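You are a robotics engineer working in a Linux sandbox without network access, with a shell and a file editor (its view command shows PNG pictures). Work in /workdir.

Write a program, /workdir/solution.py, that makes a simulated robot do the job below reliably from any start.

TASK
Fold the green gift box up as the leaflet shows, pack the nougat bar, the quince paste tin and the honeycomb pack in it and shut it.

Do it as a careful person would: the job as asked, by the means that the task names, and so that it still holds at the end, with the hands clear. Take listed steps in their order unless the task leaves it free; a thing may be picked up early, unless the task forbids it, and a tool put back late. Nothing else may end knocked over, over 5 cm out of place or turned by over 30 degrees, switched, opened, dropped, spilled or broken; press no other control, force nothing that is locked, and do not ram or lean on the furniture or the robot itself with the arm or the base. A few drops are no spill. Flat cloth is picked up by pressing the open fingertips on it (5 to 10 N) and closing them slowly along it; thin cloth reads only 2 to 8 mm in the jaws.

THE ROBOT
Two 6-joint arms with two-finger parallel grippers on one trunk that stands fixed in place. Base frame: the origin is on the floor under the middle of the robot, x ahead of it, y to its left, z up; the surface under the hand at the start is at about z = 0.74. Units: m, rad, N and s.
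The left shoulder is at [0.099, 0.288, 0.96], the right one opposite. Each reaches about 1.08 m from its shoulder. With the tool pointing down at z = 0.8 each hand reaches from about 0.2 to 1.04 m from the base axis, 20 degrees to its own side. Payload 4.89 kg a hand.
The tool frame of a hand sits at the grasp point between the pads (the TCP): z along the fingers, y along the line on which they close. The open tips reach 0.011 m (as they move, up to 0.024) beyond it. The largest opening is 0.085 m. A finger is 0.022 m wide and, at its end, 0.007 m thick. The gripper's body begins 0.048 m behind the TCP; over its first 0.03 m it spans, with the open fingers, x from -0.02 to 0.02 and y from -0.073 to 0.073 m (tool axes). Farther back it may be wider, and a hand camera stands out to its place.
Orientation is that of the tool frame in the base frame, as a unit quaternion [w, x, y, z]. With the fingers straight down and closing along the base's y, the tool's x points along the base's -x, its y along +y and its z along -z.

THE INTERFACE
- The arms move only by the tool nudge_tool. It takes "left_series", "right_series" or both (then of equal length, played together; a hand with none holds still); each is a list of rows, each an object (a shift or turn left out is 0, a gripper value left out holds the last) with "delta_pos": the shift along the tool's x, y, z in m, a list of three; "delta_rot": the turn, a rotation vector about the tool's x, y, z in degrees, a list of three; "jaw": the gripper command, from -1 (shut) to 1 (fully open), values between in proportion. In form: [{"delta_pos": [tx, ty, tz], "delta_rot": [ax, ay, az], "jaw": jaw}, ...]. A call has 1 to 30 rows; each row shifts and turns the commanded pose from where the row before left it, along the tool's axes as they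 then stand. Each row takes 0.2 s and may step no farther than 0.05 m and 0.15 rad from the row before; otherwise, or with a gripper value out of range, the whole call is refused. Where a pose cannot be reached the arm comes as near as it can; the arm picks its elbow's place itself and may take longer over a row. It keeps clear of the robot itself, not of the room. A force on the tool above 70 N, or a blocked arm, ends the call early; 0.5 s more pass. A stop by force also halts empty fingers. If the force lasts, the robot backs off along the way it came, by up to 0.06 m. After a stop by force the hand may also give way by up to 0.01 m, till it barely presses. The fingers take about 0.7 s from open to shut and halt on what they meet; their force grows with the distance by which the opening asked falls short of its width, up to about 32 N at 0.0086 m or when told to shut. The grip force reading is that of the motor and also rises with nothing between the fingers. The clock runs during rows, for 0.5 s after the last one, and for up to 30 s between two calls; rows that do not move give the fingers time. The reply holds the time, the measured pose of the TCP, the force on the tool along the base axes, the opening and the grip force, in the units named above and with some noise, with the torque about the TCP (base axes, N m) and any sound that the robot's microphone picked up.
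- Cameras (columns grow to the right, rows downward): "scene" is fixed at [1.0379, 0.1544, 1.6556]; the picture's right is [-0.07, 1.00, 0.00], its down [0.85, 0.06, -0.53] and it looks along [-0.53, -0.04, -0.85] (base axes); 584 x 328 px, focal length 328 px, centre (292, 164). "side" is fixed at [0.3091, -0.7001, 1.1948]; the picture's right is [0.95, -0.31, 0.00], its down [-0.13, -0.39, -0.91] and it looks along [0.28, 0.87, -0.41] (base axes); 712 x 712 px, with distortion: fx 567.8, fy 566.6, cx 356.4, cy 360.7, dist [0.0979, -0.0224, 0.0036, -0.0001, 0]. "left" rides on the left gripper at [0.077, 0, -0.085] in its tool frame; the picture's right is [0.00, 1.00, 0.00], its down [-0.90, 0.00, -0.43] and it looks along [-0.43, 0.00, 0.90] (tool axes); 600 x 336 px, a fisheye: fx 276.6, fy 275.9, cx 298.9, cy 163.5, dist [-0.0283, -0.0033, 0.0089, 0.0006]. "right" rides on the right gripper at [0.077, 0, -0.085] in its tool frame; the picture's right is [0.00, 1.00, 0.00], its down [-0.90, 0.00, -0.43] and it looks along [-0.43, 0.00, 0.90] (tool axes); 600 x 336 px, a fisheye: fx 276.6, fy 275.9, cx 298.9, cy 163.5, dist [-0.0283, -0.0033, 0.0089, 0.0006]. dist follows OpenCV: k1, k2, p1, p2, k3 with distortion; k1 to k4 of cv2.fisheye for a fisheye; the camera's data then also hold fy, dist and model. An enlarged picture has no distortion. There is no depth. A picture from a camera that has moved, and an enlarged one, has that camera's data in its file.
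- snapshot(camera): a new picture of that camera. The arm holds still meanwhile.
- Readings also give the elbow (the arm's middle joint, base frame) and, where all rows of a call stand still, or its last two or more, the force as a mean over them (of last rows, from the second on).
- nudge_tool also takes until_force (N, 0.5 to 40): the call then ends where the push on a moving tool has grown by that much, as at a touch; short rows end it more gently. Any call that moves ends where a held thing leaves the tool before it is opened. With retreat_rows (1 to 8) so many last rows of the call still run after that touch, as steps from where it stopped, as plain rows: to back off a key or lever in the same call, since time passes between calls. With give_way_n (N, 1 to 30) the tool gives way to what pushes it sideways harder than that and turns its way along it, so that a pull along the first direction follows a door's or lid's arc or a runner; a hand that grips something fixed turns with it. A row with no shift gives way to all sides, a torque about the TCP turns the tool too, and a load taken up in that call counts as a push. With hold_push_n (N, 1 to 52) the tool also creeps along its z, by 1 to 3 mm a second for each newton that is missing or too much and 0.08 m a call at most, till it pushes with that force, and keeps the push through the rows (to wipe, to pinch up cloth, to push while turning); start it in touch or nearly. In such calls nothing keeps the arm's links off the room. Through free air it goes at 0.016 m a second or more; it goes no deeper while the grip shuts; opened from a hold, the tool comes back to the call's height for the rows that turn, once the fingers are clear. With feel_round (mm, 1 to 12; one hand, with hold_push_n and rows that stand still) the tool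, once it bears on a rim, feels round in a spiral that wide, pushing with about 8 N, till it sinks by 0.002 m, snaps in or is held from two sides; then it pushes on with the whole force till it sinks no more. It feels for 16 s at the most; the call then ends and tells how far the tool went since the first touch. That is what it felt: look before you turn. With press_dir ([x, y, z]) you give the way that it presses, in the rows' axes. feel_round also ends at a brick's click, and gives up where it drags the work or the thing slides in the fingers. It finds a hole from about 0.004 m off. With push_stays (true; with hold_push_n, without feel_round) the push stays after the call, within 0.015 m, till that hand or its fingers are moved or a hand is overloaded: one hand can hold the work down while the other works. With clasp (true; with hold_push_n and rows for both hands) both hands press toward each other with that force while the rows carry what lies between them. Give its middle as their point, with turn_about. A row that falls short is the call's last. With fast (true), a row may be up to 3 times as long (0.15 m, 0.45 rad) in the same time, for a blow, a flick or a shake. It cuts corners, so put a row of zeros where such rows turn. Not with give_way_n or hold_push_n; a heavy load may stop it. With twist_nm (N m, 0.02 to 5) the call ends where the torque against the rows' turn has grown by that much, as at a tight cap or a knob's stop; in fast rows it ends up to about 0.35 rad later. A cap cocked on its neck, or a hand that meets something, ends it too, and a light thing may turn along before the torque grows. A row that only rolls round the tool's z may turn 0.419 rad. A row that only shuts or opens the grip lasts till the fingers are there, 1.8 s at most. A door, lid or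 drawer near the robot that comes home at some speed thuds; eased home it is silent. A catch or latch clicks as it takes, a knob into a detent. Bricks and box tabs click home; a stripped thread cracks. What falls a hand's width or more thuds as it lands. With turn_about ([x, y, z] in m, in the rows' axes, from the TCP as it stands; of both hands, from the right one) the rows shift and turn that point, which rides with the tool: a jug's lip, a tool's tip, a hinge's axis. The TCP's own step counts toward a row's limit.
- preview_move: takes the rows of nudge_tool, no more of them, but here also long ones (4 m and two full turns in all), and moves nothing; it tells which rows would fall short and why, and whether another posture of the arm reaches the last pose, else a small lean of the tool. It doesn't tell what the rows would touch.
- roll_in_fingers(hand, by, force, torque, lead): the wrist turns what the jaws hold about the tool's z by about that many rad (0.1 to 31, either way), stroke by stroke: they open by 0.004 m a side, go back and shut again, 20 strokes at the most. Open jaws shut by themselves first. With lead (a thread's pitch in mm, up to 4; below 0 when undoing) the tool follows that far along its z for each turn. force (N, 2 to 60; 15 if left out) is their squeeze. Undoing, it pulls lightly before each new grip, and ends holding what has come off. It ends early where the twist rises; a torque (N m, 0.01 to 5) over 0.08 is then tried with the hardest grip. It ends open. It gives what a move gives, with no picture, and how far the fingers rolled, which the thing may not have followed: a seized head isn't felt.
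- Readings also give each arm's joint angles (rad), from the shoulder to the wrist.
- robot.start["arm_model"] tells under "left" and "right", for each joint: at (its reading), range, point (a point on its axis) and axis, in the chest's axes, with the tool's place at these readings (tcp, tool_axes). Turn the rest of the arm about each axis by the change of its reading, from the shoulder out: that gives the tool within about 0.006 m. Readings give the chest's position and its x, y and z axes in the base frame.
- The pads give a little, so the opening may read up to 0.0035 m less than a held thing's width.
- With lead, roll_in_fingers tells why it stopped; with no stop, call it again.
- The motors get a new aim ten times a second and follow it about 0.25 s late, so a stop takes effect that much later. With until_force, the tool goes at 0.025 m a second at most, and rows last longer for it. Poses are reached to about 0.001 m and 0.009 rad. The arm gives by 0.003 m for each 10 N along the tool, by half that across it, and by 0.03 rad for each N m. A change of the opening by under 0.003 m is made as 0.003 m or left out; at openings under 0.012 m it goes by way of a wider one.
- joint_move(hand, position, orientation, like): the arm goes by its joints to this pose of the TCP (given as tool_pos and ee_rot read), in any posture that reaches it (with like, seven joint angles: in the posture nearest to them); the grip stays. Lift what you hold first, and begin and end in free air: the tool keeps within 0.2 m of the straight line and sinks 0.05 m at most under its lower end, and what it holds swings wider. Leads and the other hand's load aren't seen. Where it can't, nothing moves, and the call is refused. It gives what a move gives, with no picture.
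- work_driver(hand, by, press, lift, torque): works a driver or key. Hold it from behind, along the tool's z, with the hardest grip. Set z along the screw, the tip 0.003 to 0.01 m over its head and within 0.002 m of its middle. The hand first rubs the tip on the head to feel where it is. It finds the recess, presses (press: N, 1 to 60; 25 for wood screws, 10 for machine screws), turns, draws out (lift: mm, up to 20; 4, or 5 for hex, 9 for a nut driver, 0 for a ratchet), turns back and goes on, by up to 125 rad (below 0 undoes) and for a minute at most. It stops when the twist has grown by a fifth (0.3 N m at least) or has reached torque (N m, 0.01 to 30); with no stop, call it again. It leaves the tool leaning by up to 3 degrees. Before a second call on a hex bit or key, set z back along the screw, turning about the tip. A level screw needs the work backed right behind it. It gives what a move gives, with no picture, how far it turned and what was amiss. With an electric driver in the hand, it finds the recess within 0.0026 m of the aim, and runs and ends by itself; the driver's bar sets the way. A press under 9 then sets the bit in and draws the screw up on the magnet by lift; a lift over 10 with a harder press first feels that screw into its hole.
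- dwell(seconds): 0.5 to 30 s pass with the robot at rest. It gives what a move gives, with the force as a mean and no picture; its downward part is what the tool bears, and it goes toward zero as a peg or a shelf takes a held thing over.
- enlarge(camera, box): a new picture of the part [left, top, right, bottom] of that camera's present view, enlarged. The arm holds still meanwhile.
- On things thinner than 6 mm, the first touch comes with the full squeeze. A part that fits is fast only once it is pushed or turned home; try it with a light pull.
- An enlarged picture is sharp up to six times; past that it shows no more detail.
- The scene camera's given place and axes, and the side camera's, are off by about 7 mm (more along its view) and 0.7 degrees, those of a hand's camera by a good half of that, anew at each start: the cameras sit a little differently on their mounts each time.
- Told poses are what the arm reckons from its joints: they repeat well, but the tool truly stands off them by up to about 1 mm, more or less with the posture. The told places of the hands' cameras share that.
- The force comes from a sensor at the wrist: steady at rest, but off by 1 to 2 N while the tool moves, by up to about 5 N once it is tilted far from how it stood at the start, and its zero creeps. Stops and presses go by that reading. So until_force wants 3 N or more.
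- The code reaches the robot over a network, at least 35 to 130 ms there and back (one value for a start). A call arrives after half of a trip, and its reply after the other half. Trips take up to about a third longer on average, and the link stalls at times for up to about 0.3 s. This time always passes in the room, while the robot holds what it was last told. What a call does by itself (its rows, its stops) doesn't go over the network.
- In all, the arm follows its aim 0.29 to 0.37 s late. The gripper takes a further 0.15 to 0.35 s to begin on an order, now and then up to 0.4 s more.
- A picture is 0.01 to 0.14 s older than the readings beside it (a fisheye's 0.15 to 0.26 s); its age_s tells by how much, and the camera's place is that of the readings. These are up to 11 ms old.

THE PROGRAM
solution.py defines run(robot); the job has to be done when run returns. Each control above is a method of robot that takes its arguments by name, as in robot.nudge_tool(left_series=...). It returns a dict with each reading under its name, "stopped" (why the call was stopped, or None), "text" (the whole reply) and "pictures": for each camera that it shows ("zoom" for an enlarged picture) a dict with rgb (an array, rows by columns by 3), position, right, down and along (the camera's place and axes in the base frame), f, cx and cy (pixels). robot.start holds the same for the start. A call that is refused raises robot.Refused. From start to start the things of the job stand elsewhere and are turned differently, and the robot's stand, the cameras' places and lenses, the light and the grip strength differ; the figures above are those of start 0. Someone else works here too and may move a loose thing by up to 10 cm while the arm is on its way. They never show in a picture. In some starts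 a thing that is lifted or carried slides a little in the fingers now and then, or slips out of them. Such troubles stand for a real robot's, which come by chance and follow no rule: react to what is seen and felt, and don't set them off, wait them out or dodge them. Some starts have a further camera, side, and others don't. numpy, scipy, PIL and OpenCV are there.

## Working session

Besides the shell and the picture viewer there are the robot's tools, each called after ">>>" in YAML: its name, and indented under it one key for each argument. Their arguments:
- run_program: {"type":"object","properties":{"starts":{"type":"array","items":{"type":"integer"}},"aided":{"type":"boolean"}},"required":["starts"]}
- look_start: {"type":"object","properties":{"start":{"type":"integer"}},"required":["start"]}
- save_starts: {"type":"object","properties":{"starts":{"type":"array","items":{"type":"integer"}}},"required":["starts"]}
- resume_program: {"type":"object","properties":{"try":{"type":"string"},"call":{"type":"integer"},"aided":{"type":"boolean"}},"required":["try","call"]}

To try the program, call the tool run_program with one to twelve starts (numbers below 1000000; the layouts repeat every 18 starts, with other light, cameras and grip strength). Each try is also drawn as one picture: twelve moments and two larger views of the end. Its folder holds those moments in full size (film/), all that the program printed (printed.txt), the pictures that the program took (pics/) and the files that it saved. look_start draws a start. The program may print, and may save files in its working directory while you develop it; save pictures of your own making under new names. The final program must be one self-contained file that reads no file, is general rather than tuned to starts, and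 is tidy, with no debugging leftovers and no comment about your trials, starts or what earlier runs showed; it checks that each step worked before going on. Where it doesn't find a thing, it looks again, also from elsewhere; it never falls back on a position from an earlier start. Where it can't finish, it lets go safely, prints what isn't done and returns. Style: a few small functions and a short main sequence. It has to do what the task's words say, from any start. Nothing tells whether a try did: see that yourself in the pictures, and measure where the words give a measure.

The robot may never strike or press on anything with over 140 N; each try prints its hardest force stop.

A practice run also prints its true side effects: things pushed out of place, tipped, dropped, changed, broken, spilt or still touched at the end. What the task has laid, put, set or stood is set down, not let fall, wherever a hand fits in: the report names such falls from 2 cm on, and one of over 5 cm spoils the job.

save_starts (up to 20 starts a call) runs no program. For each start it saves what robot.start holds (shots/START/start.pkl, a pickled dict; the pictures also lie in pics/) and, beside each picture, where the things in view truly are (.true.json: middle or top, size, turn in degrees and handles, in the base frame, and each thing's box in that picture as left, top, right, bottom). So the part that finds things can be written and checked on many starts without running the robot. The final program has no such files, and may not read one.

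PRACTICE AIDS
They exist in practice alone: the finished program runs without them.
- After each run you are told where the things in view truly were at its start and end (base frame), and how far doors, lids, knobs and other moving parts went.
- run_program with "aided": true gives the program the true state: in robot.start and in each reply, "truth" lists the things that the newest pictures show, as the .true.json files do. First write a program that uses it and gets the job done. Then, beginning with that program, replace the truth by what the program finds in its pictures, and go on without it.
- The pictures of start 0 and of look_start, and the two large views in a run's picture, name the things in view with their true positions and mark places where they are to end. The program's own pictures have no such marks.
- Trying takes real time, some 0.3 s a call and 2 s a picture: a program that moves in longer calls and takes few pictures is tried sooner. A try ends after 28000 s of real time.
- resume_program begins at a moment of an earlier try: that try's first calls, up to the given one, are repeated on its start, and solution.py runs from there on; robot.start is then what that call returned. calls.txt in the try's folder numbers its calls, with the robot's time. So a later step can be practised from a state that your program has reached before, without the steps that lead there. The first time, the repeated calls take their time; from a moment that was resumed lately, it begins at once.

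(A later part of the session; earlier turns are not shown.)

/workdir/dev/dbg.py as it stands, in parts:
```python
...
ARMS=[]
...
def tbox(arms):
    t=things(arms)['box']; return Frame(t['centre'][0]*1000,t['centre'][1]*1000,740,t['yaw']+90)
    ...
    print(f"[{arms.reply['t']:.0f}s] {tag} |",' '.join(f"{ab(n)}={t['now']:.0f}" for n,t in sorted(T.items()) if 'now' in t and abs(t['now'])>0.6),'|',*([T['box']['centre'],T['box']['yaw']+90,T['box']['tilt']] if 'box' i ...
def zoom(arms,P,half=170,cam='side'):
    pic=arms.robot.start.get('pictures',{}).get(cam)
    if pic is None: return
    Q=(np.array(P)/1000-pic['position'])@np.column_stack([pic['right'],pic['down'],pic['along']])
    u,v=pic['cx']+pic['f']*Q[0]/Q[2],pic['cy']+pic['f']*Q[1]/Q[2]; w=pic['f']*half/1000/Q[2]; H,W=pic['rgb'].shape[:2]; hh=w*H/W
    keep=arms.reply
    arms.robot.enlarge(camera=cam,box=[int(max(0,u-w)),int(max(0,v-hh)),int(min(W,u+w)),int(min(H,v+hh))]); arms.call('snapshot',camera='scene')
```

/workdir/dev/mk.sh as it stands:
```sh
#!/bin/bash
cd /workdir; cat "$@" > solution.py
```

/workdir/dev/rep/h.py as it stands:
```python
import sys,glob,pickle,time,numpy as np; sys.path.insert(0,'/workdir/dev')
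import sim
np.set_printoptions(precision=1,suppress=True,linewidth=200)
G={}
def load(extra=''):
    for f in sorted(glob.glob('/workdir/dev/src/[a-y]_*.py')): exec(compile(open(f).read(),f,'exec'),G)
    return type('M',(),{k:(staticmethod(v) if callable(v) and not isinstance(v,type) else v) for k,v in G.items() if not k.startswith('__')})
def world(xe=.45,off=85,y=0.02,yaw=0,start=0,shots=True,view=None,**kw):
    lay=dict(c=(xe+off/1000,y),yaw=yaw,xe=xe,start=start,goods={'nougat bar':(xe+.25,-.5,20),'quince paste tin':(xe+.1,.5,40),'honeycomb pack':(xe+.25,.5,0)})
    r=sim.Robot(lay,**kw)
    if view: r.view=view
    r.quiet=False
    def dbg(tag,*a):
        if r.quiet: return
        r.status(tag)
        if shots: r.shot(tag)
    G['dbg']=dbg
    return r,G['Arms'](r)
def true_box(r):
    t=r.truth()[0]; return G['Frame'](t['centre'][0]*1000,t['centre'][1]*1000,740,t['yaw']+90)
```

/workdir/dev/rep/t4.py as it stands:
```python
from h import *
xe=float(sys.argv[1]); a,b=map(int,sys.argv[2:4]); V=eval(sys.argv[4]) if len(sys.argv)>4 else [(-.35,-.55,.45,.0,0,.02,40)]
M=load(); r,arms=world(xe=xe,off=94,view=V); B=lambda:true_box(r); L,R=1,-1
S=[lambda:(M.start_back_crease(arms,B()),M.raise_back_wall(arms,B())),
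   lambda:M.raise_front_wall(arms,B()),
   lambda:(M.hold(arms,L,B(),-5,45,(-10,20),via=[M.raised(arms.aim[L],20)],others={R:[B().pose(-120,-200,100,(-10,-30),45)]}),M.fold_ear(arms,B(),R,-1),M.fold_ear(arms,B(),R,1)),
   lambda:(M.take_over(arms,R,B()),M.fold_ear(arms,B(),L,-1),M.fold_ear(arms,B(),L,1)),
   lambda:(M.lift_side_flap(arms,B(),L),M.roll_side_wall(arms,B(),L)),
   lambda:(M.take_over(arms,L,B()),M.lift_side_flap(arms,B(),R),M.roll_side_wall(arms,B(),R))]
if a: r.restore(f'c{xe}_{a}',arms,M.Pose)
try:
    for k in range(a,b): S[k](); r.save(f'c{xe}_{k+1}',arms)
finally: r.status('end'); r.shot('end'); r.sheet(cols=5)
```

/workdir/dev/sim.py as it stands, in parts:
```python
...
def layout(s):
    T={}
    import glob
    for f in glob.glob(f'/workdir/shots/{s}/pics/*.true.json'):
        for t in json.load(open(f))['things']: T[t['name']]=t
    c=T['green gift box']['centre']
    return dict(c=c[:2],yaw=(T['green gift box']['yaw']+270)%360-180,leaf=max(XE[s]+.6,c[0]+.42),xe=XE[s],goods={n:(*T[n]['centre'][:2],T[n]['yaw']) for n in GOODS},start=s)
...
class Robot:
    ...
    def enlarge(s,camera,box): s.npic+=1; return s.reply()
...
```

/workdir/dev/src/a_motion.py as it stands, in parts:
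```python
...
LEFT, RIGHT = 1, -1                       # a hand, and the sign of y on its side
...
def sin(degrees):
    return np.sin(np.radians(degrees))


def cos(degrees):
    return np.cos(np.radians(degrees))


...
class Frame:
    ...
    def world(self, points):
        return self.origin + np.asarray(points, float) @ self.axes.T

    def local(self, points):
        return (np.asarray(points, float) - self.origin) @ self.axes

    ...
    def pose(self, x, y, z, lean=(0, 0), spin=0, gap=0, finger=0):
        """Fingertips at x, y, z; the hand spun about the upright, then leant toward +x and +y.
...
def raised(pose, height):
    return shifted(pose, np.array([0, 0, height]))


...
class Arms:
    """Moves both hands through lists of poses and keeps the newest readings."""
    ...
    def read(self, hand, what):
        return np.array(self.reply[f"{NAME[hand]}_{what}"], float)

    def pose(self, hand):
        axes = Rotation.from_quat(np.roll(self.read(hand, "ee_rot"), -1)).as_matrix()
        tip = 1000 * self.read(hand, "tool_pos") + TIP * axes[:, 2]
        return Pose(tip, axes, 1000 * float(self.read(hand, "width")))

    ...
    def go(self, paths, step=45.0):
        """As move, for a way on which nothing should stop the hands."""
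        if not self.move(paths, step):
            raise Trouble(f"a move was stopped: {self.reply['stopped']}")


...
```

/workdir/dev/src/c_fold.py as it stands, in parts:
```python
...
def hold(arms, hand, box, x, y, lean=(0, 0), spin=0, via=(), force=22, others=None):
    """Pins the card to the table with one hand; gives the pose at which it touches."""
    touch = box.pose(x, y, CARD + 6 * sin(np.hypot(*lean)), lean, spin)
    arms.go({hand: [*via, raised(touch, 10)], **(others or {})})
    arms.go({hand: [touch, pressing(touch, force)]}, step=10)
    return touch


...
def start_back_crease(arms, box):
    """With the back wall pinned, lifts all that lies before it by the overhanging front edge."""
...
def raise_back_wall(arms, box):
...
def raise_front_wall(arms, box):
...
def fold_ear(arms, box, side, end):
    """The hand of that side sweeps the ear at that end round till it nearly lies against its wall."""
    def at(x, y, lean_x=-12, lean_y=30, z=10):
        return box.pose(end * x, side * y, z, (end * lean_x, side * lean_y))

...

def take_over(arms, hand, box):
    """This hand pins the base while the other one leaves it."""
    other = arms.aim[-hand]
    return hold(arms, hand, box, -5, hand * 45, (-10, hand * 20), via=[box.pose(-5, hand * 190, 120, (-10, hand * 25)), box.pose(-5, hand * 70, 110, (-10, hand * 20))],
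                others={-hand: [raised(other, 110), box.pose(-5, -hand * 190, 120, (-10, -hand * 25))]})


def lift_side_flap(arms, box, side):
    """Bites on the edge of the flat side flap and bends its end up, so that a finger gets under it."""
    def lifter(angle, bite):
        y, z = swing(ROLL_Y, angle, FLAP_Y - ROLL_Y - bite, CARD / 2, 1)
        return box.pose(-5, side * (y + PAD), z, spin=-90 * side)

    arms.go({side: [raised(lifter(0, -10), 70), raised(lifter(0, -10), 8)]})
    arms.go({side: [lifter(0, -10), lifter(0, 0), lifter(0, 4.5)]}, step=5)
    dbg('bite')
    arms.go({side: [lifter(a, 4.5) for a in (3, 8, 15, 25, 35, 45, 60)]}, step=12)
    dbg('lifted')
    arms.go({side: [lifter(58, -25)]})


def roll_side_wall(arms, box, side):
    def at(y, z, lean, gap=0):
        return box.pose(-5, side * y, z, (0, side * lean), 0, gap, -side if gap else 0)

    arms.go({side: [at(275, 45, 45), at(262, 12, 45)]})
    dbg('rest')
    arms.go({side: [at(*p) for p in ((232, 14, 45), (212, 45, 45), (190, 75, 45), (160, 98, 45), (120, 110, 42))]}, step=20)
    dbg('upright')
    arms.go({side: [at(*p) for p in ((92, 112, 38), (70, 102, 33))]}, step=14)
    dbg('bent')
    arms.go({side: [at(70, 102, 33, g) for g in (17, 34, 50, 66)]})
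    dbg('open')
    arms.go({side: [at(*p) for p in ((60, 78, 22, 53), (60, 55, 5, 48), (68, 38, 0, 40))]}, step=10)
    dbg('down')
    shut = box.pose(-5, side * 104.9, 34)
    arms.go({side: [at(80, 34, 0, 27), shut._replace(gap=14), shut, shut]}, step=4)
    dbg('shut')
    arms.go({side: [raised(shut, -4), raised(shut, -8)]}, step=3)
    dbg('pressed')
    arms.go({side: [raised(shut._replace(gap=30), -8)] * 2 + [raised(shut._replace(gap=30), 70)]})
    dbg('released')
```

View /workdir/pics/rep.png

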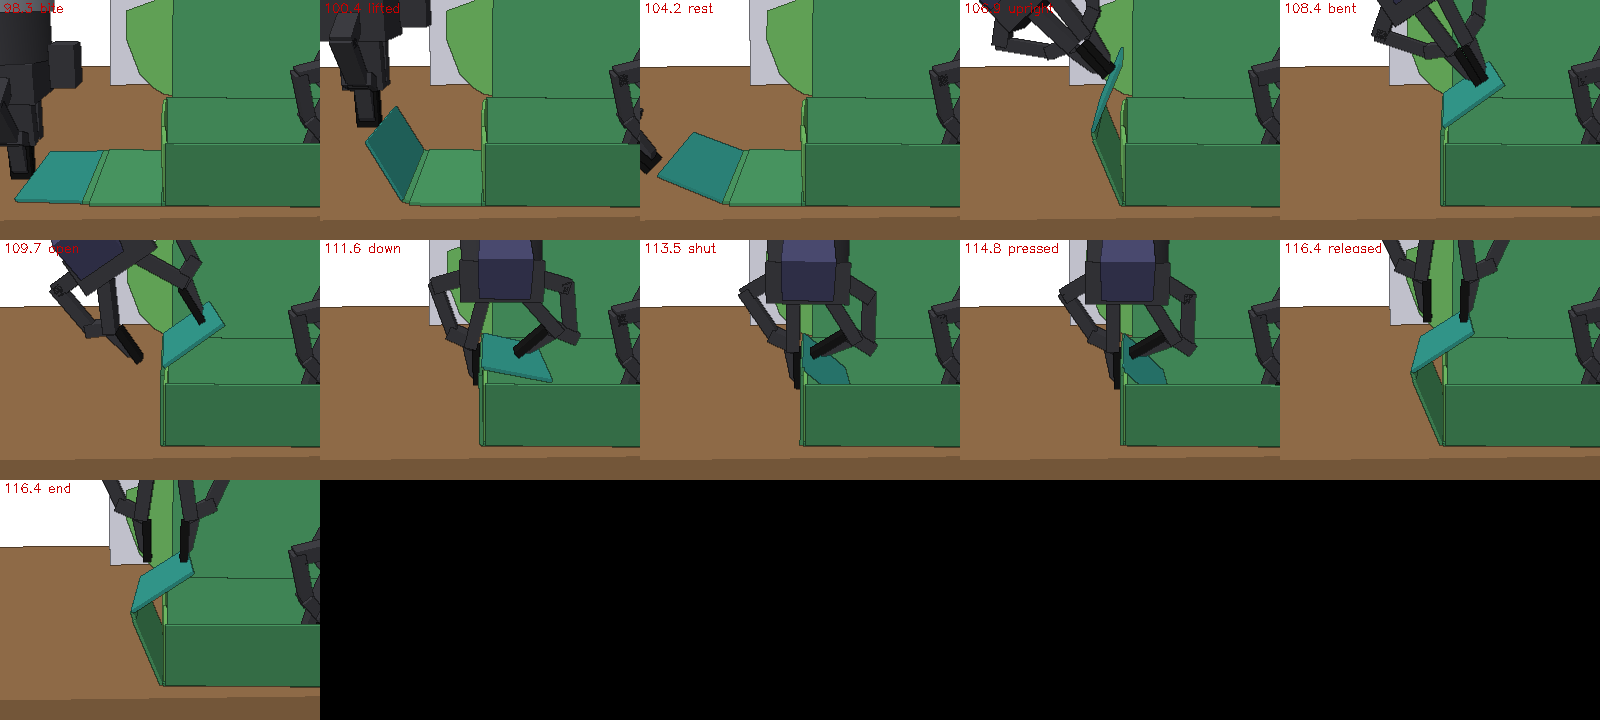

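```bash
cd /workdir; python3 - <<'E'
p='dev/src/c_fold.py'; s=open(p).read()
old=s[s.index("def take_over"):s.index("def lift_side_flap")]
new='''def take_over(arms, hand, box):
    """This hand pins the base while the other one leaves it."""
    lean = (-8, hand * 8)
    arms.go({hand: [raised(arms.aim[hand], max(0, 110 - box.local(arms.aim[hand].tip)[2])), box.pose(-15, hand * 190, 120, lean)],
             -hand: [raised(arms.aim[-hand], 110)]})
    return hold(arms, hand, box, -5, hand * 25, lean, via=[box.pose(-15, hand * 25, 110, lean)],
                others={-hand: [box.pose(-15, -hand * 210, 120, (-8, -hand * 15))]})


'''
s=s.replace(old,new)
old=s[s.index("    arms.go({side: [at(*p) for p in ((92, 112, 38)"):s.index("    dbg('shut')")]
new='''    arms.go({side: [at(*p) for p in ((92, 120, 40), (66, 112, 35))]}, step=14)
    dbg('bent')
    arms.go({side: [at(64, 112, 35, g) for g in (17, 34, 50, 66)]})
    dbg('open')
    arms.go({side: [at(*p) for p in ((57, 93, 28, 61), (57, 74, 20, 55))]}, step=8)
    dbg('level')
    arms.go({side: [at(*p) for p in ((65, 52, 8, 43.5), (82, 37, 0, 26))]}, step=8)
    dbg('down')
    shut = box.pose(-5, side * 104.9, 34)
    arms.go({side: [shut._replace(gap=14), shut, shut]}, step=4)
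'''
s=s.replace(old,new); open(p,'w').write(s)
E
cd dev/rep; python3 t4.py .45 3 4 | grep -A1 ear; python3 t4.py .45 4 5 "[(-.4,.12,.12,0,.11,0,42)]"
```

```text
[83s] ear | FW=79 BW=74 LFE=151 RFE=86 RBE=86 | box [0.5442, 0.016, 0.7415] 0.7 0.0
     touch: L_pad~box 27.2, R_pad~box 26.3, L_knuckle~LFE 1.4, L_link~LFE 1.8, L_pad~LFE 2.6
--
[93s] ear | FW=78 BW=76 LFE=87 LBE=151 RFE=85 RBE=85 | box [0.5442, 0.0158, 0.7415] 0.7 0.0
     touch: R_pad~box 25.3, L_knuckle~LBE 6.3, L_pad~LBE 6.7
[100s] bite | FW=77 BW=75 LFE=86 LBE=87 RFE=84 RBE=85 | box [0.5442, 0.0141, 0.7415] 0.5 0.0
     touch: R_pad~box 25.2, L_pad~LIW 15.6, L_pad~table 0.8
[102s] lifted | FW=77 BW=75 LFE=86 LBE=87 LWT=9 LIW=51 RFE=84 RBE=85 | box [0.5442, 0.0135, 0.7415] 0.5 0.0
     touch: R_pad~box 26.0, L_pad~LIW 21.0
[106s] rest | FW=77 BW=75 LFE=86 LBE=87 LIW=23 RFE=84 RBE=84 | box [0.5443, 0.0136, 0.7415] 0.5 0.0
     touch: R_pad~box 25.2
[108s] upright | FW=77 BW=74 LFE=86 LBE=86 LOW=69 LWT=6 LIW=38 RFE=84 RBE=84 | box [0.5444, 0.0127, 0.7415] 0.4 0.0
     touch: R_pad~box 25.2, L_bracket~LIW 15.2, L_pad~LIW 2.4
[110s] bent | FW=77 BW=74 LFE=91 LBE=91 LOW=90 LWT=7 LIW=41 RFE=84 RBE=84 | box [0.5444, 0.0126, 0.7415] 0.4 0.0
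     touch: R_pad~box 25.2, L_pad~LIW 1.7
[111s] open | FW=77 BW=74 LFE=90 LBE=90 LOW=90 LWT=7 LIW=42 RFE=84 RBE=84 | box [0.5443, 0.0125, 0.7415] 0.4 0.0
     touch: R_pad~box 25.2, L_pad~LIW 2.4
[113s] level | FW=77 BW=74 LFE=89 LBE=89 LOW=89 LWT=10 LIW=83 RFE=84 RBE=84 | box [0.5442, 0.0127, 0.7414] 0.5 0.0
     touch: R_pad~box 25.3, L_pad~LIW 3.3, L_pad~LOW 2.2
[114s] down | FW=77 BW=75 LFE=89 LBE=89 LOW=90 LWT=24 LIW=120 RFE=83 RBE=84 | box [0.5443, 0.013, 0.7414] 0.5 0.0
     touch: R_pad~box 25.5, L_pad~LIW 22.6, L_pad~LOW 11.3
[115s] shut | FW=78 BW=77 LFE=89 LBE=90 LOW=90 LWT=44 LIW=122 RFE=83 RBE=84 | box [0.5443, 0.0151, 0.7414] 0.6 0.0
     touch: R_pad~box 25.9, L_pad~LOW 22.6, L_pad~LIW 33.6
[116s] pressed | FW=81 BW=80 lid=-1 LFE=90 LBE=90 LOW=90 LWT=61 LIW=119 RFE=83 RBE=84 | box [0.5443, 0.0142, 0.7414] 0.5 0.0
     touch: R_pad~box 26.2, L_pad~LOW 40.6, L_pad~LIW 35.8
[118s] released | FW=81 BW=80 lid=-1 LFE=89 LBE=88 LOW=52 LWT=30 LIW=71 RFE=83 RBE=84 | box [0.5443, 0.0143, 0.7415] 0.5 0.0
     touch: R_pad~box 25.6, L_pad~LOW 32.2, L_pad~LIW 39.2, L_pad~LWT 1.8
[118s] end | FW=81 BW=80 lid=-1 LFE=89 LBE=88 LOW=52 LWT=30 LIW=71 RFE=83 RBE=84 | box [0.5443, 0.0143, 0.7415] 0.5 0.0
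```

View /workdir/pics/rep.png

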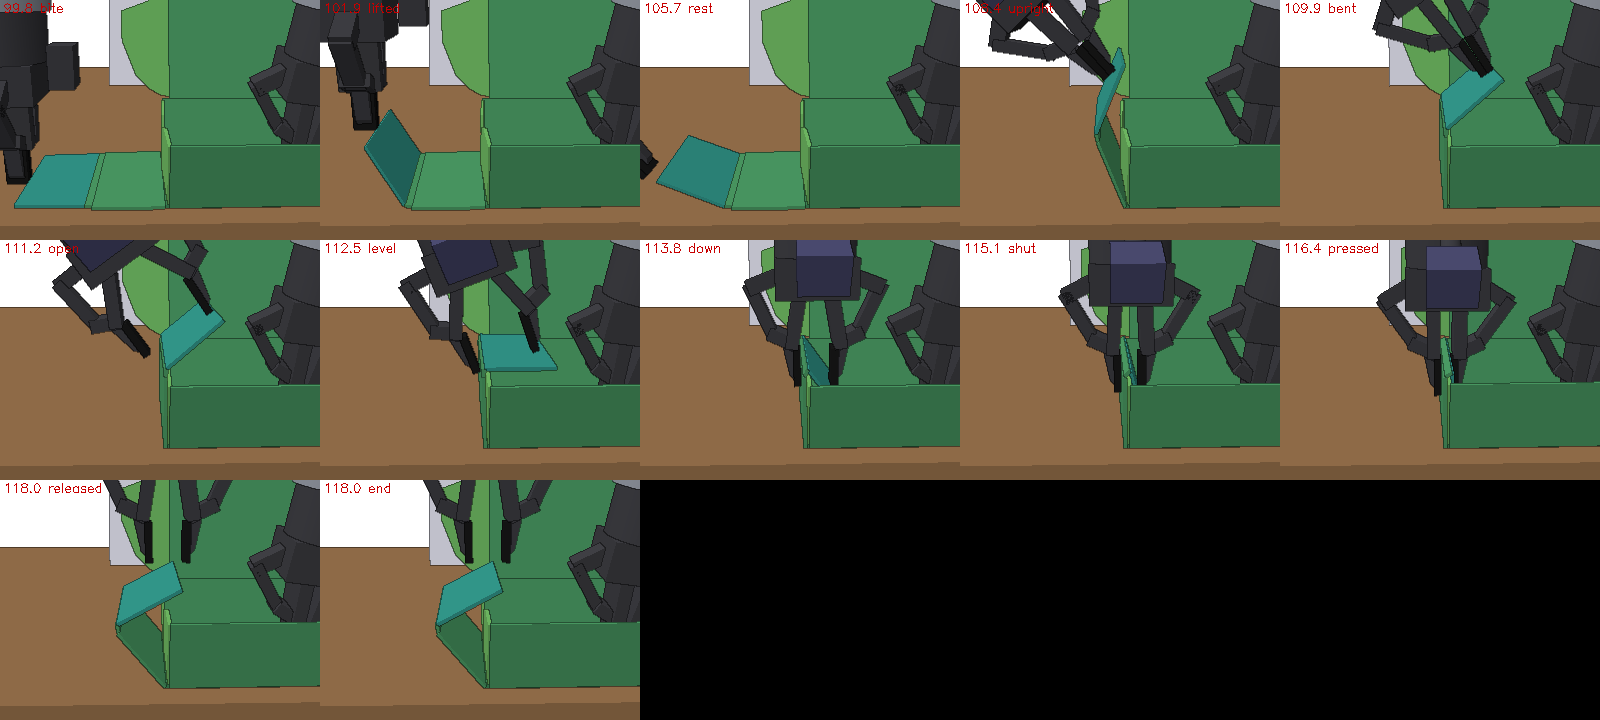

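```bash
cd /workdir/dev; cat e5.py | head -60; python3 - <<'E'
import sim,numpy as np
for s in range(18):
    L=sim.layout(s); c=np.array(L['c']); a=np.radians(L['yaw']); R=np.array([[np.cos(a),np.sin(a)],[-np.sin(a),np.cos(a)]])
    print(s,'xe',L['xe'],'c',np.round(c,3),round(L['yaw']),{n[:3]:(np.round(1000*np.array(g[:2])).astype(int).tolist(),np.round(1000*R@(np.array(g[:2])-c)).astype(int).tolist(),round(g[2])) for n,g in L['goods'].items()})
E
```

```text
def place(arms,box,x):
    t=hold(arms,LEFT,box,40,10,force=14,others={RIGHT:[box.pose(-60,-260,200)]})
    box,t=drag(arms,LEFT,box,t,x-box.origin[0]); dbg('placed'); arms.go({LEFT:[raised(t,15)]}); return tbox(arms)
def expA(arms,box,kind):
    def P(angle,out=0): return behind_flap(box,-HALF_X,WALL,angle,np.interp(angle,[80,170],[34,12]),-55,out)
    hold(arms,LEFT,box,22,60,(0,15),above=20,force=26,others={RIGHT:[box.pose(-110,-200,100,(-30,-10),90),raised(P(0,18),50)]})
    arms.go({RIGHT:[P(-5,18),P(-5)]},step=30); now=[0]
    def arc(a,t=0.5):
        arms.go({RIGHT:[P(k) for k in np.linspace(now[0],a,int(abs(a-now[0])/15)+2)[1:]]},step=18); now[0]=a
        if t:
            arms.wait(t); F=box.axes.T@arms.force(RIGHT); dbg(f'cmd {a} Fn {F[0]*sin(a)+F[2]*cos(a):.2f}')
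        else: dbg(f'cmd {a}')
    if kind==0:
        arc(120); arc(40)
        r=angle_of(arms,'front wall')
        for d in(0,4,8,14,24,36): arc(round(r+d))
        arc(35); zoom(arms,box.world([-60,0,30]))
        def I(a):
            x,z=swing(-HALF_X,a,52,-13,-1); return box.pose(x,-60,z,(8,-15))
        arms.go({RIGHT:[P(35,30),raised(P(35,30),70),raised(I(100),45),I(100),I(r+12)]})
        for d in(8,0,-5,-12,-25,12):
            arms.go({RIGHT:[I(r+d)]},step=10); arms.wait(); F=box.axes.T@arms.force(RIGHT); dbg(f'rev {r+d} Fn {F[0]*sin(r+d)+F[2]*cos(r+d):.2f}')
        arms.go({RIGHT:[raised(I(100),45),raised(P(20,30),80),P(15,30),P(15)]}); now[0]=15
        arc(92,0); arc(35,0); arc(145,0); zoom(arms,box.world([-60,0,30])); arc(50,0)
    else:
        arc(92,0); arc(25,0); arc(92,8); arc(25,0)
        for k in range(2): arc(92,0); arc(25,0)
        for a in(110,125,140,155,170):
            arc(a)
            if a==170: zoom(arms,box.world([-60,0,30]))
            arc(a*.4,0)
        arms.wait(3); dbg('end')
def expB(arms,box):
    start_back_crease(arms,box); raise_back_wall(arms,tbox(arms)); raise_front_wall(arms,tbox(arms)); zoom(arms,box.world([0,0,50]),220); dbg('walls')
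    fold_ear(arms,tbox(arms),RIGHT,-1); zoom(arms,box.world([0,0,50]),220); dbg('ear')
def roll(arms,box,side):
    def at(y,z,lean,gap=0): return box.pose(-4,side*y,z,(0,side*lean),0,gap,-side if gap else 0)
    arms.go({side:[at(56,62,0,66)]}); dbg('open')
    arms.go({side:[at(58,40,0,62),at(66,20,0,50),at(76,10,0,38)]},step=10); dbg('down')
    shut=box.pose(-4,side*104.9,10)
    for g in(24,16,10,0): arms.go({side:[shut._replace(gap=g)]*2}); dbg(f'gap {g} {arms.pose(side).gap:.1f}')
    arms.go({side:[shut._replace(gap=40)]*3+[raised(shut._replace(gap=40),100)]}); dbg('released'); zoom(arms,box.world([0,-130,30]),130); dbg('end')
def bite(arms,side,lifter,angles):
    arms.go({side:[raised(lifter(0,-8),-0.5)]},step=5); dbg('down')
    for b in(0,2,4.5): arms.go({side:[raised(lifter(0,b),-0.5)]},step=5); dbg(f'bite {b}')
    for A in angles: arms.go({side:[lifter(a,4.5) for a in A]},step=10); dbg(f'lift {A[-1]}')
def expC(arms,box):
    side=RIGHT
    def lifter(angle,bite,hinge=175,length=68):
        y,z=swing(hinge,angle,length-bite,1.5,1); return box.pose(0,side*(y+PAD),z,spin=90)
    def at(y,z,lean): return box.pose(-4,side*y,z,(0,side*lean))
    t=hold(arms,LEFT,box,0,-122,(0,35),-90,force=24,others={RIGHT:[raised(lifter(0,-8),100),raised(lifter(0,-8),8)]})
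    bite(arms,side,lifter,[(3,8,15),(25,35,45,60)])
    arms.go({side:[lifter(58,-25),at(270,40,45),at(262,12,45)]}); dbg('rest')
    arms.go({side:[at(232,14,45),at(210,42,45),at(184,56,35),at(165,56,25)]},step=14); dbg('over')
    arms.go({side:[at(200,56,35),at(250,40,45)]}); dbg('rest')
    arms.go({LEFT:[backed(t,15)]}); t=hold(arms,LEFT,box,0,30,(0,30),-90,force=24,above=15)
    arms.go({side:[at(225,30,45),at(184,56,35),at(160,60,20),at(135,48,5),at(126,30,0),at(126,12,0)]},step=14); dbg('flat'); zoom(arms,box.world([0,-130,30]),130)
    arms.go({side:[at(130,50,0),at(170,75,15),at(235,55,20)]},step=25); dbg('rest')
    arms.go({side:[at(184,56,20),at(160,60,10),at(135,48,5),at(126,30,0),at(126,8,0),at(126,5,0)]},step=14); arms.wait(2); dbg('flat2')
0 xe 0.35 c [0.45  0.082] 6 {'nou': ([539, -220], [57, -310], 166), 'qui': ([460, 486], [52, 401], -146), 'hon': ([398, 383], [-20, 305], -177)}
1 xe 0.49 c [0.672 0.016] -31 {'nou': ([802, -479], [366, -357], 71), 'qui': ([588, 447], [-294, 326], -24), 'hon': ([692, 326], [-143, 276], -88)}
2 xe 0.41 c [ 0.668 -0.049] -117 {'nou': ([569, -426], [381, 83], 158), 'qui': ([474, 272], [-198, -319], 16), 'hon': ([668, 401], [-401, -204], -34)}
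3 xe 0.43 c [ 0.648 -0.067] -7 {'nou': ([653, -518], [60, -447], -166), 'qui': ([545, 288], [-145, 340], 118), 'hon': ([744, 230], [59, 306], 116)}
4 xe 0.46 c [0.699 0.144] -69 {'nou': ([695, -258], [374, -148], -22), 'qui': ([530, 494], [-387, -32], -121), 'hon': ([816, 470], [-262, 226], -141)}
5 xe 0.39 c [ 0.571 -0.029] -54 {'nou': ([657, -437], [381, -170], 35), 'qui': ([531, 194], [-204, 99], -77), 'hon': ([659, 296], [-211, 262], 4)}
6 xe 0.54 c [0.728 0.005] -47 {'nou': ([728, -385], [285, -266], 92), 'qui': ([648, 363], [-316, 186], 123), 'hon': ([759, 329], [-216, 244], 2)}
7 xe 0.41 c [ 0.575 -0.001] 31 {'nou': ([556, -389], [-216, -323], 51), 'qui': ([579, 404], [212, 345], 152), 'hon': ([715, 420], [337, 289], -159)}
8 xe 0.4 c [ 0.611 -0.052] -43 {'nou': ([612, -483], [295, -315], 113), 'qui': ([569, 268], [-249, 205], 40), 'hon': ([759, 262], [-106, 331], 107)}
9 xe 0.4 c [ 0.625 -0.091] 57 {'nou': ([717, -463], [-262, -280], -13), 'qui': ([524, 248], [229, 269], -151), 'hon': ([581, 414], [400, 312], -56)}
10 xe 0.51 c [ 0.683 -0.092] 42 {'nou': ([636, -356], [-212, -165], 108), 'qui': ([686, 312], [273, 298], -106), 'hon': ([705, 448], [378, 387], 65)}
11 xe 0.51 c [ 0.626 -0.046] -3 {'nou': ([827, -458], [222, -401], 80), 'qui': ([624, 261], [-18, 306], -112), 'hon': ([767, 214], [127, 267], -3)}
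12 xe 0.53 c [ 0.732 -0.09 ] 77 {'nou': ([753, -340], [-239, -77], 24), 'qui': ([579, 441], [483, 269], -159), 'hon': ([693, 351], [421, 137], 174)}
13 xe 0.55 c [0.743 0.037] -113 {'nou': ([826, -435], [402, 261], -61), 'qui': ([644, 366], [-264, -220], -72), 'hon': ([797, 449], [-400, -111], -10)}
14 xe 0.49 c [0.674 0.151] 29 {'nou': ([855, -246], [-34, -435], 42), 'qui': ([643, 565], [174, 377], 91), 'hon': ([800, 513], [286, 256], -162)}
15 xe 0.45 c [ 0.657 -0.016] -6 {'nou': ([561, -320], [-64, -312], -175), 'qui': ([556, 386], [-142, 389], 123), 'hon': ([702, 372], [4, 391], -176)}
16 xe 0.4 c [0.595 0.123] -33 {'nou': ([544, -252], [161, -342], 16), 'qui': ([483, 356], [-221, 134], -170), 'hon': ([626, 388], [-118, 239], -54)}
17 xe 0.39 c [0.573 0.044] -56 {'nou': ([584, -340], [325, -206], 121), 'qui': ([505, 417], [-347, 152], -150), 'hon': ([766, 370], [-162, 342], 21)}
```

```bash
cd /workdir; python3 - <<'E'
p='dev/dbg.py'; s=open(p).read()
s=s[:s.index("def zoom")]+'''def zoom(arms,P,half=170,cam=None):
    pics=arms.robot.start.get('pictures',{}) or ZP
    for cam in ([cam] if cam else ['side','scene']):
        pic=pics.get(cam)
        if pic is None: continue
        Q=(np.array(P)/1000-pic['position'])@np.column_stack([pic['right'],pic['down'],pic['along']])
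        u,v=pic['cx']+pic['f']*Q[0]/Q[2],pic['cy']+pic['f']*Q[1]/Q[2]; w=pic['f']*half/1000/Q[2]; H,W=pic['rgb'].shape[:2]
        arms.robot.enlarge(camera=cam,box=[int(max(0,u-w)),int(max(0,v-w)),int(min(W,u+w)),int(min(H,v+w))])
ZP={}
'''
open(p,'w').write(s)
p='dev/src/c_fold.py'; s=open(p).read()
old=s[s.index("    arms.go({side: [raised(shut, -4), raised(shut, -8)]}"):s.index("    dbg('released')",s.index("raised(shut, -4)"))]
new='''    for depth in (3, 6, 9, 12):
        arms.go({side: [raised(shut, -depth)]})
        dbg(f'pressed {depth} gap {arms.pose(side).gap:.1f}')
    arms.go({side: [raised(shut._replace(gap=30), -8)] * 2 + [raised(shut._replace(gap=30), 70)]})
'''
s=s.replace(old,new); open(p,'w').write(s)
E
cat > dev/e6.py <<'E'
dbg=real_dbg
def run(robot):
    arms=Arms(robot); ARMS.append(arms); B=lambda:tbox(arms); L,R=LEFT,RIGHT
    dbg('start')
    start_back_crease(arms,B()); raise_back_wall(arms,B())
    raise_front_wall(arms,B())
    hold(arms,L,B(),-5,25,(-8,8),via=[raised(arms.aim[L],20)],others={R:[B().pose(-120,-200,100,(-10,-30),45)]})
    fold_ear(arms,B(),R,-1); fold_ear(arms,B(),R,1)
    take_over(arms,R,B()); fold_ear(arms,B(),L,-1); fold_ear(arms,B(),L,1)
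    take_over(arms,L,B()); dbg('swapped'); zoom(arms,B().world([0,-60,40]),150)
    lift_side_flap(arms,B(),R); roll_side_wall(arms,B(),R); zoom(arms,B().world([0,-60,40]),150)
E
cd dev/rep; python3 t4.py .35 0 5 | grep -B2 WARN | cut -c1-250;  python3 t4.py .55 0 5 | grep -B2 WARN | cut -c1-250; cd ..; ./mk.sh dev/src/a_motion.py dev/src/c_fold.py dev/dbg.py dev/e6.py
```

```text
(no output)
```

>>> run_program:
  starts: [0,11]
  aided: true

```text
start 0: the program crashed; ended at 113 s after 45 calls; force stops 1, the hardest at 70 N; side effects: gift nougat is still touched; picture: runs/009_start0/film.png
truly, at the start (base frame, m): green gift box middle [0.45, 0.082, 0.741], turned -84.0 degrees; nougat bar middle [0.539, -0.22, 0.749], turned 166.0 degrees; green gift box inside top [0.454, 0.083, 0.743], turned -84.0 degrees; quince paste tin middle [0.46, 0.486, 0.749], turned -146.0 degrees; honeycomb pack middle [0.398, 0.383, 0.749], turned -177.0 degrees; green gift box right back ear middle [0.561, -0.042, 0.741], turned to 0.0 degrees (shut 90.0, open 0.0); green gift box right outer wall middle [0.465, -0.058, 0.741], turned to 0.0 degrees (shut 90.0, open 0.0); green gift box right wall top middle [0.468, -0.094, 0.741], turned to 0.0 degrees (shut 90.0, open 0.0); green gift box right lid wing middle [0.66, -0.018, 0.741], turned to 0.0 degrees (shut 90.0, open 0.0); green gift box right inner wall middle [0.472, -0.129, 0.741], turned to 0.0 degrees (shut 90.0, open 0.0); green gift box back wall middle [0.549, 0.092, 0.741], turned to -0.0 degrees (shut 90.0, open 0.0); green gift box lid middle [0.646, 0.102, 0.741], turned to -0.0 degrees (shut 90.0, open 0.0); green gift box right front ear middle [0.367, -0.062, 0.741], turned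 to -0.0 degrees (shut 90.0, open 0.0); green gift box left lid wing middle [0.635, 0.223, 0.741], turned to 0.0 degrees (shut 90.0, open 0.0); green gift box left back ear middle [0.534, 0.226, 0.741], turned to 0.0 degrees (shut 90.0, open 0.0); green gift box left inner wall middle [0.429, 0.293, 0.741], turned to 0.0 degrees (shut 90.0, open 0.0)
truly, at the end (base frame, m): green gift box middle [0.454, 0.079, 0.741], turned -83.0 degrees; nougat bar middle [0.539, -0.22, 0.749], turned 166.0 degrees; green gift box inside top [0.458, 0.08, 0.743], turned -83.0 degrees; quince paste tin middle [0.46, 0.486, 0.749], turned -146.0 degrees; honeycomb pack middle [0.398, 0.383, 0.749], turned -177.0 degrees; green gift box right inner wall middle [0.481, -0.131, 0.742], turned to -0.0 degrees (shut 90.0, open 0.0); green gift box left outer wall middle [0.436, 0.219, 0.742], turned to 0.0 degrees (shut 90.0, open 0.0); green gift box left back ear middle [0.514, 0.223, 0.771], turned to -1.1 degrees (shut 90.0, open 0.0); green gift box right wall top middle [0.476, -0.096, 0.742], turned to 0.0 degrees (shut 90.0, open 0.0); green gift box left wall top middle [0.431, 0.254, 0.742], turned to 0.4 degrees (shut 90.0, open 0.0); green gift box left front ear middle [0.361, 0.203, 0.771], turned to -7.1 degrees (shut 90.0, open 0.0); green gift box left lid wing middle [0.547, 0.213, 0.866], turned to 0.1 degrees (shut 90.0, open 0.0); green gift box left inner wall middle [0.427, 0.289, 0.742], turned to -0.0 degrees (shut 90.0, open 0.0); green gift box right outer wall middle [0.472, -0.061, 0.742], turned to 0.0 degrees (shut 90.0, open 0.0); green gift box back wall middle [0.531, 0.089, 0.772], turned to 70.4 degrees (shut 90.0, open 0.0); green gift box front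 wall middle [0.382, 0.07, 0.773], turned to 78.6 degrees (shut 90.0, open 0.0)
truly, parts that move: green gift box right back ear turns from 90 (shut) to 0 (open) degrees: 0 at the start, -1.1 to 150.1 on the way, 85.4 at the end; green gift box right outer wall turns from 90 (shut) to 0 (open) degrees: 0 at the start, 0 to 0.8 on the way, 0 at the end; green gift box right wall top turns from 90 (shut) to 0 (open) degrees: 0 at the start, 0 to 0 on the way, 0 at the end; green gift box right lid wing turns from 90 (shut) to 0 (open) degrees: 0 at the start, 0 to 0 on the way, 0 at the end; green gift box right inner wall turns from 90 (shut) to 0 (open) degrees: 0 at the start, 0 to 0 on the way, -0 at the end; green gift box back wall turns from 90 (shut) to 0 (open) degrees: -0 at the start, -0 to 75.3 on the way, 70.4 at the end; green gift box lid turns from 90 (shut) to 0 (open) degrees: -0 at the start, -0 to 12.4 on the way, 0.7 at the end; green gift box right front ear turns from 90 (shut) to 0 (open) degrees: -0 at the start, -20.4 to 149.9 on the way, 85.4 at the end
W=1 LBE=-3 LFE=1 lid=12 TF=1 | [0.451, 0.081, 0.742] 6.0 0 L [-4.7  3.7 23.2] R [-0.7  2.5  0. ]
[32s] released | BW=75 FW=1 LBE=-1 LFE=1 lid=1 TF=1 | [0.451, 0.081, 0.741] 6.0 0 L [-4.6  3.7 22.8] R [-2.2  2.7 -1.5]
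[47s] over | BW=74 FW=144 LBE=-1 LFE=-20 lid=1 RBE=-1 RFE=-20 | [0.453, 0.079, 0.741] 7.0 0 L [-1.5  2.6 24. ] R [-5.4  0.7  7.7]
[49s] released | BW=74 FW=82 LBE=-1 LFE=-7 lid=1 RFE=-7 | [0.453, 0.079, 0.741] 7.0 0 L [-1.6  2.9 24.3] R [ 3.3 -1.3 -1.4]
[63s] ear | BW=74 FW=79 LBE=-1 LFE=-7 RBE=-1 RFE=150 | [0.453, 0.079, 0.741] 7.0 0 L [-5.8  5.2 24.5] R [-1.4  1.9 -0.3]
[65s] released | BW=74 FW=79 LBE=-1 LFE=-7 RBE=-1 RFE=85 | [0.453, 0.079, 0.741] 7.0 0 L [-5.4  5.4 24.3] R [-1.5  2.5 -1. ]
[74s] ear | BW=70 FW=79 LBE=-1 LFE=-7 RBE=150 RFE=85 | [0.453, 0.079, 0.741] 7.0 0 L [-5.4  4.8 24.4] R [-1.5  0.6 -1.1]
[76s] released | BW=70 FW=79 LBE=-1 LFE=-7 RBE=85 RFE=85 | [0.453, 0.078, 0.741] 7.0 0 L [-5.7  5.2 24.5] R [-2.1  2.8 -1.4]
[90s] ear | BW=70 FW=79 LBE=-1 LFE=-7 RBE=85 RFE=85 | [0.454, 0.079, 0.741] 7.0 0 L [-0.9 -0.9 -1.2] R [-1.9 -4.2 18.7]
[92s] released | BW=70 FW=79 LFE=-7 lid=1 RBE=85 RFE=85 | [0.454, 0.079, 0.741] 7.0 0 L [-0.4 -0.7 -1.3] R [-1.8 -4.1 18.6]
[102s] ear | BW=70 FW=79 LBE=-1 LFE=-7 RBE=85 RFE=85 | [0.454, 0.079, 0.741] 7.0 0 L [-0.   0.  -0.7] R [-1.8 -3.9 18.7]
[104s] released | BW=70 FW=79 LFE=-7 lid=1 RBE=85 RFE=85 | [0.454, 0.079, 0.741] 7.0 0 L [-0.5 -0.8 -1.1] R [-2.6 -2.9 18.7]
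[109s] swapped | BW=70 FW=79 LBE=-1 LFE=-7 RFE=85 | [0.454, 0.079, 0.741] 7.0 0 L [-0.1 -0.2  0.7] R [ 0.   0.9 -1.3]
Traceback (most recent call last):
  File "solution.py", line 344, in run
    lift_side_flap(arms,B(),R); roll_side_wall(arms,B(),R); zoom(arms,B().world([0,-60,40]),150)
    ~~~~~~~~~~~~~~^^^^^^^^^^^^
  File "solution.py", line 282, in lift_side_flap
    arms.go({side: [raised(lifter(0, -10), 70), raised(lifter(0, -10), 8)]})
    ~~~~~~~^^^^^^^^^^^^^^^^^^^^^^^^^^^^^^^^^^^^^^^^^^^^^^^^^^^^^^^^^^^^^^^^^
  File "solution.py", line 136, in go
    raise Trouble(f"a move was stopped: {self.reply['stopped']}")
<run_path>.Trouble: a move was stopped: stopped in row 13 (right hand): the force on the tool passed its limit at 70 N (the readings are from after the stop); the commanded pose is now the measured one

start 11: the program crashed; ended at 144 s after 55 calls; force stops 0; side effects: gift box is still touched; gift box right side is still touched; gift box right inner is still touched; picture: runs/009_start11/film.png
truly, at the start (base frame, m): green gift box middle [0.626, -0.046, 0.741], turned -93.0 degrees; nougat bar middle [0.827, -0.458, 0.749], turned 80.0 degrees; green gift box inside top [0.63, -0.046, 0.743], turned -93.0 degrees; quince paste tin middle [0.624, 0.261, 0.749], turned -112.0 degrees; honeycomb pack middle [0.767, 0.214, 0.749], turned -3.0 degrees; green gift box left inner wall middle [0.636, 0.166, 0.741], turned to 0.0 degrees (shut 90.0, open 0.0); green gift box left wall top middle [0.635, 0.131, 0.741], turned to 0.0 degrees (shut 90.0, open 0.0); green gift box left outer wall middle [0.633, 0.095, 0.741], turned to 0.0 degrees (shut 90.0, open 0.0); green gift box right inner wall middle [0.616, -0.258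, 0.741], turned to 0.0 degrees (shut 90.0, open 0.0); green gift box left front ear middle [0.535, 0.093, 0.741], turned to -0.0 degrees (shut 90.0, open 0.0); green gift box right wall top middle [0.618, -0.223, 0.741], turned to 0.0 degrees (shut 90.0, open 0.0); green gift box left back ear middle [0.73, 0.084, 0.741], turned to 0.0 degrees (shut 90.0, open 0.0); green gift box right front ear middle [0.522, -0.176, 0.741], turned to -0.0 degrees (shut 90.0, open 0.0); green gift box right outer wall middle [0.619, -0.187, 0.741], turned to 0.0 degrees (shut 90.0, open 0.0); green gift box right back ear middle [0.717, -0.185, 0.741], turned to 0.0 degrees (shut 90.0, open 0.0); green gift box left lid wing middle [0.83, 0.066, 0.741], turned to 0.0 degrees (shut 90.0, open 0.0)
truly, at the end (base frame, m): green gift box middle [0.631, -0.053, 0.741], turned -91.0 degrees; nougat bar middle [0.827, -0.458, 0.749], turned 80.0 degrees; green gift box inside top [0.635, -0.053, 0.743], turned -91.0 degrees; quince paste tin middle [0.624, 0.261, 0.749], turned -112.0 degrees; honeycomb pack middle [0.767, 0.214, 0.749], turned -3.0 degrees; green gift box right inner wall middle [0.63, -0.13, 0.801], turned to 104.1 degrees (shut 90.0, open 0.0); green gift box right wall top middle [0.63, -0.16, 0.81], turned to 7.4 degrees (shut 90.0, open 0.0); green gift box right outer wall middle [0.63, -0.161, 0.774], turned to 90.3 degrees (shut 90.0, open 0.0); green gift box right front ear middle [0.586, -0.157, 0.778], turned to 90.3 degrees (shut 90.0, open 0.0); green gift box right back ear middle [0.677, -0.158, 0.78], turned to 90.3 degrees (shut 90.0, open 0.0); green gift box front wall middle [0.558, -0.052, 0.773], turned to 77.7 degrees (shut 90.0, open 0.0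); green gift box left front ear middle [0.589, 0.055, 0.778], turned to 85.8 degrees (shut 90.0, open 0.0); green gift box back wall middle [0.708, -0.054, 0.773], turned to 72.3 degrees (shut 90.0, open 0.0); green gift box left back ear middle [0.68, 0.055, 0.78], turned to 84.2 degrees (shut 90.0, open 0.0); green gift box left outer wall middle [0.633, 0.088, 0.742], turned to 0.2 degrees (shut 90.0, open 0.0); green gift box right lid wing middle [0.735, -0.175, 0.867], turned to 0.0 degrees (shut 90.0, open 0.0)
truly, parts that move: green gift box left inner wall turns from 90 (shut) to 0 (open) degrees: 0 at the start, 0 to 0 on the way, -0 at the end; green gift box left wall top turns from 90 (shut) to 0 (open) degrees: 0 at the start, 0 to 0.3 on the way, 0.3 at the end; green gift box left outer wall turns from 90 (shut) to 0 (open) degrees: 0 at the start, 0 to 0.5 on the way, 0.2 at the end; green gift box right inner wall turns from 90 (shut) to 0 (open) degrees: 0 at the start, 0 to 105.5 on the way, 104.1 at the end; green gift box left front ear turns from 90 (shut) to 0 (open) degrees: -0 at the start, -18.7 to 150.5 on the way, 85.8 at the end; green gift box right wall top turns from 90 (shut) to 0 (open) degrees: 0 at the start, 0 to 15.6 on the way, 7.4 at the end; green gift box left back ear turns from 90 (shut) to 0 (open) degrees: 0 at the start, -3.3 to 147.8 on the way, 84.2 at the end; green gift box right front ear turns from 90 (shut) to 0 (open) degrees: -0 at the start, -18.7 to 151.9 on the way, 90.3 at the end
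leased | BW=71 FW=78 LBE=-1 LFE=86 RBE=85 RFE=87 | [0.629, -0.05, 0.741] -1.0 0 L [ 0.1 -0.1  1.3] R [-4.9 -1.6 20. ]
[109s] ear | BW=71 FW=78 LBE=148 LFE=86 RBE=85 RFE=87 | [0.629, -0.05, 0.741] -1.0 0 L [-0.5  0.3  1.1] R [-4.7 -1.2 20. ]
[112s] released | BW=71 FW=78 LBE=84 LFE=86 RBE=85 RFE=87 | [0.629, -0.05, 0.741] -1.0 0 L [ 0.  -0.6  1.1] R [-4.6 -1.1 20. ]
[119s] swapped | BW=71 FW=78 LBE=84 LFE=86 lid=1 RBE=85 RFE=87 | [0.629, -0.05, 0.741] -1.0 0 L [-4.4  2.5 18.4] R [-0.6  0.2  0.1]
[125s] bite | BW=71 FW=78 LBE=84 LFE=86 RBE=85 RFE=87 | [0.629, -0.05, 0.741] -1.0 0 L [-3.9  3.3 18.5] R [ -1.  -11.6   2.1]
[127s] lifted | BW=71 FW=78 LBE=84 LFE=86 RBE=85 RFE=87 RIW=48 RWT=14 | [0.63, -0.049, 0.741] -1.0 0 L [-3.7  4.6 18.5] R [ 0.9 -4.9  4.5]
[132s] rest | BW=71 FW=78 LBE=84 LFE=86 RBE=85 RFE=87 RIW=20 RWT=1 | [0.63, -0.049, 0.741] -1.0 0 L [-4.   5.1 19.1] R [-2.   0.  -0.4]
[135s] upright | BW=71 FW=78 LBE=84 LFE=86 RBE=85 RFE=87 RIW=47 ROW=58 RWT=14 | [0.63, -0.047, 0.741] -1.0 0 L [-2.3  5.  18.2] R [-2.  -1.9  0.2]
[137s] bent | BW=71 FW=78 LBE=84 LFE=86 RBE=90 RFE=90 RIW=38 ROW=90 RWT=10 | [0.63, -0.047, 0.741] -1.0 0 L [-2.4  4.9 18.1] R [-1.6 -1.2  0.8]
[139s] open | BW=71 FW=78 LBE=84 LFE=86 RBE=88 RFE=88 RIW=45 ROW=85 RWT=12 | [0.63, -0.047, 0.741] -1.0 0 L [-2.6  5.5 18.7] R [-1.   0.6  1.9]
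[140s] level | BW=71 FW=78 LBE=84 LFE=86 RBE=88 RFE=89 RIW=80 ROW=87 RWT=16 | [0.63, -0.047, 0.741] -1.0 0 L [-2.2  4.6 17.7] R [-0.7  0.5  1.8]
[142s] down | BW=72 FW=78 LBE=84 LFE=86 RBE=89 RFE=90 RIW=106 ROW=90 RWT=2 | [0.63, -0.048, 0.741] -1.0 0 L [ 0.2  1.9 16.6] R [-7.8 21.1 42.7]
Traceback (most recent call last):
  File "solution.py", line 344, in run
    lift_side_flap(arms,B(),R); roll_side_wall(arms,B(),R); zoom(arms,B().world([0,-60,40]),150)
                                ~~~~~~~~~~~~~~^^^^^^^^^^^^
  File "solution.py", line 307, in roll_side_wall
    arms.go({side: [shut._replace(gap=14), shut, shut]}, step=4)
    ~~~~~~~^^^^^^^^^^^^^^^^^^^^^^^^^^^^^^^^^^^^^^^^^^^^^^^^^^^^^
  File "solution.py", line 136, in go
    raise Trouble(f"a move was stopped: {self.reply['stopped']}")
<run_path>.Trouble: a move was stopped: stopped in row 3 (right hand): the held thing left the tool; the commanded pose is now the measured one
```

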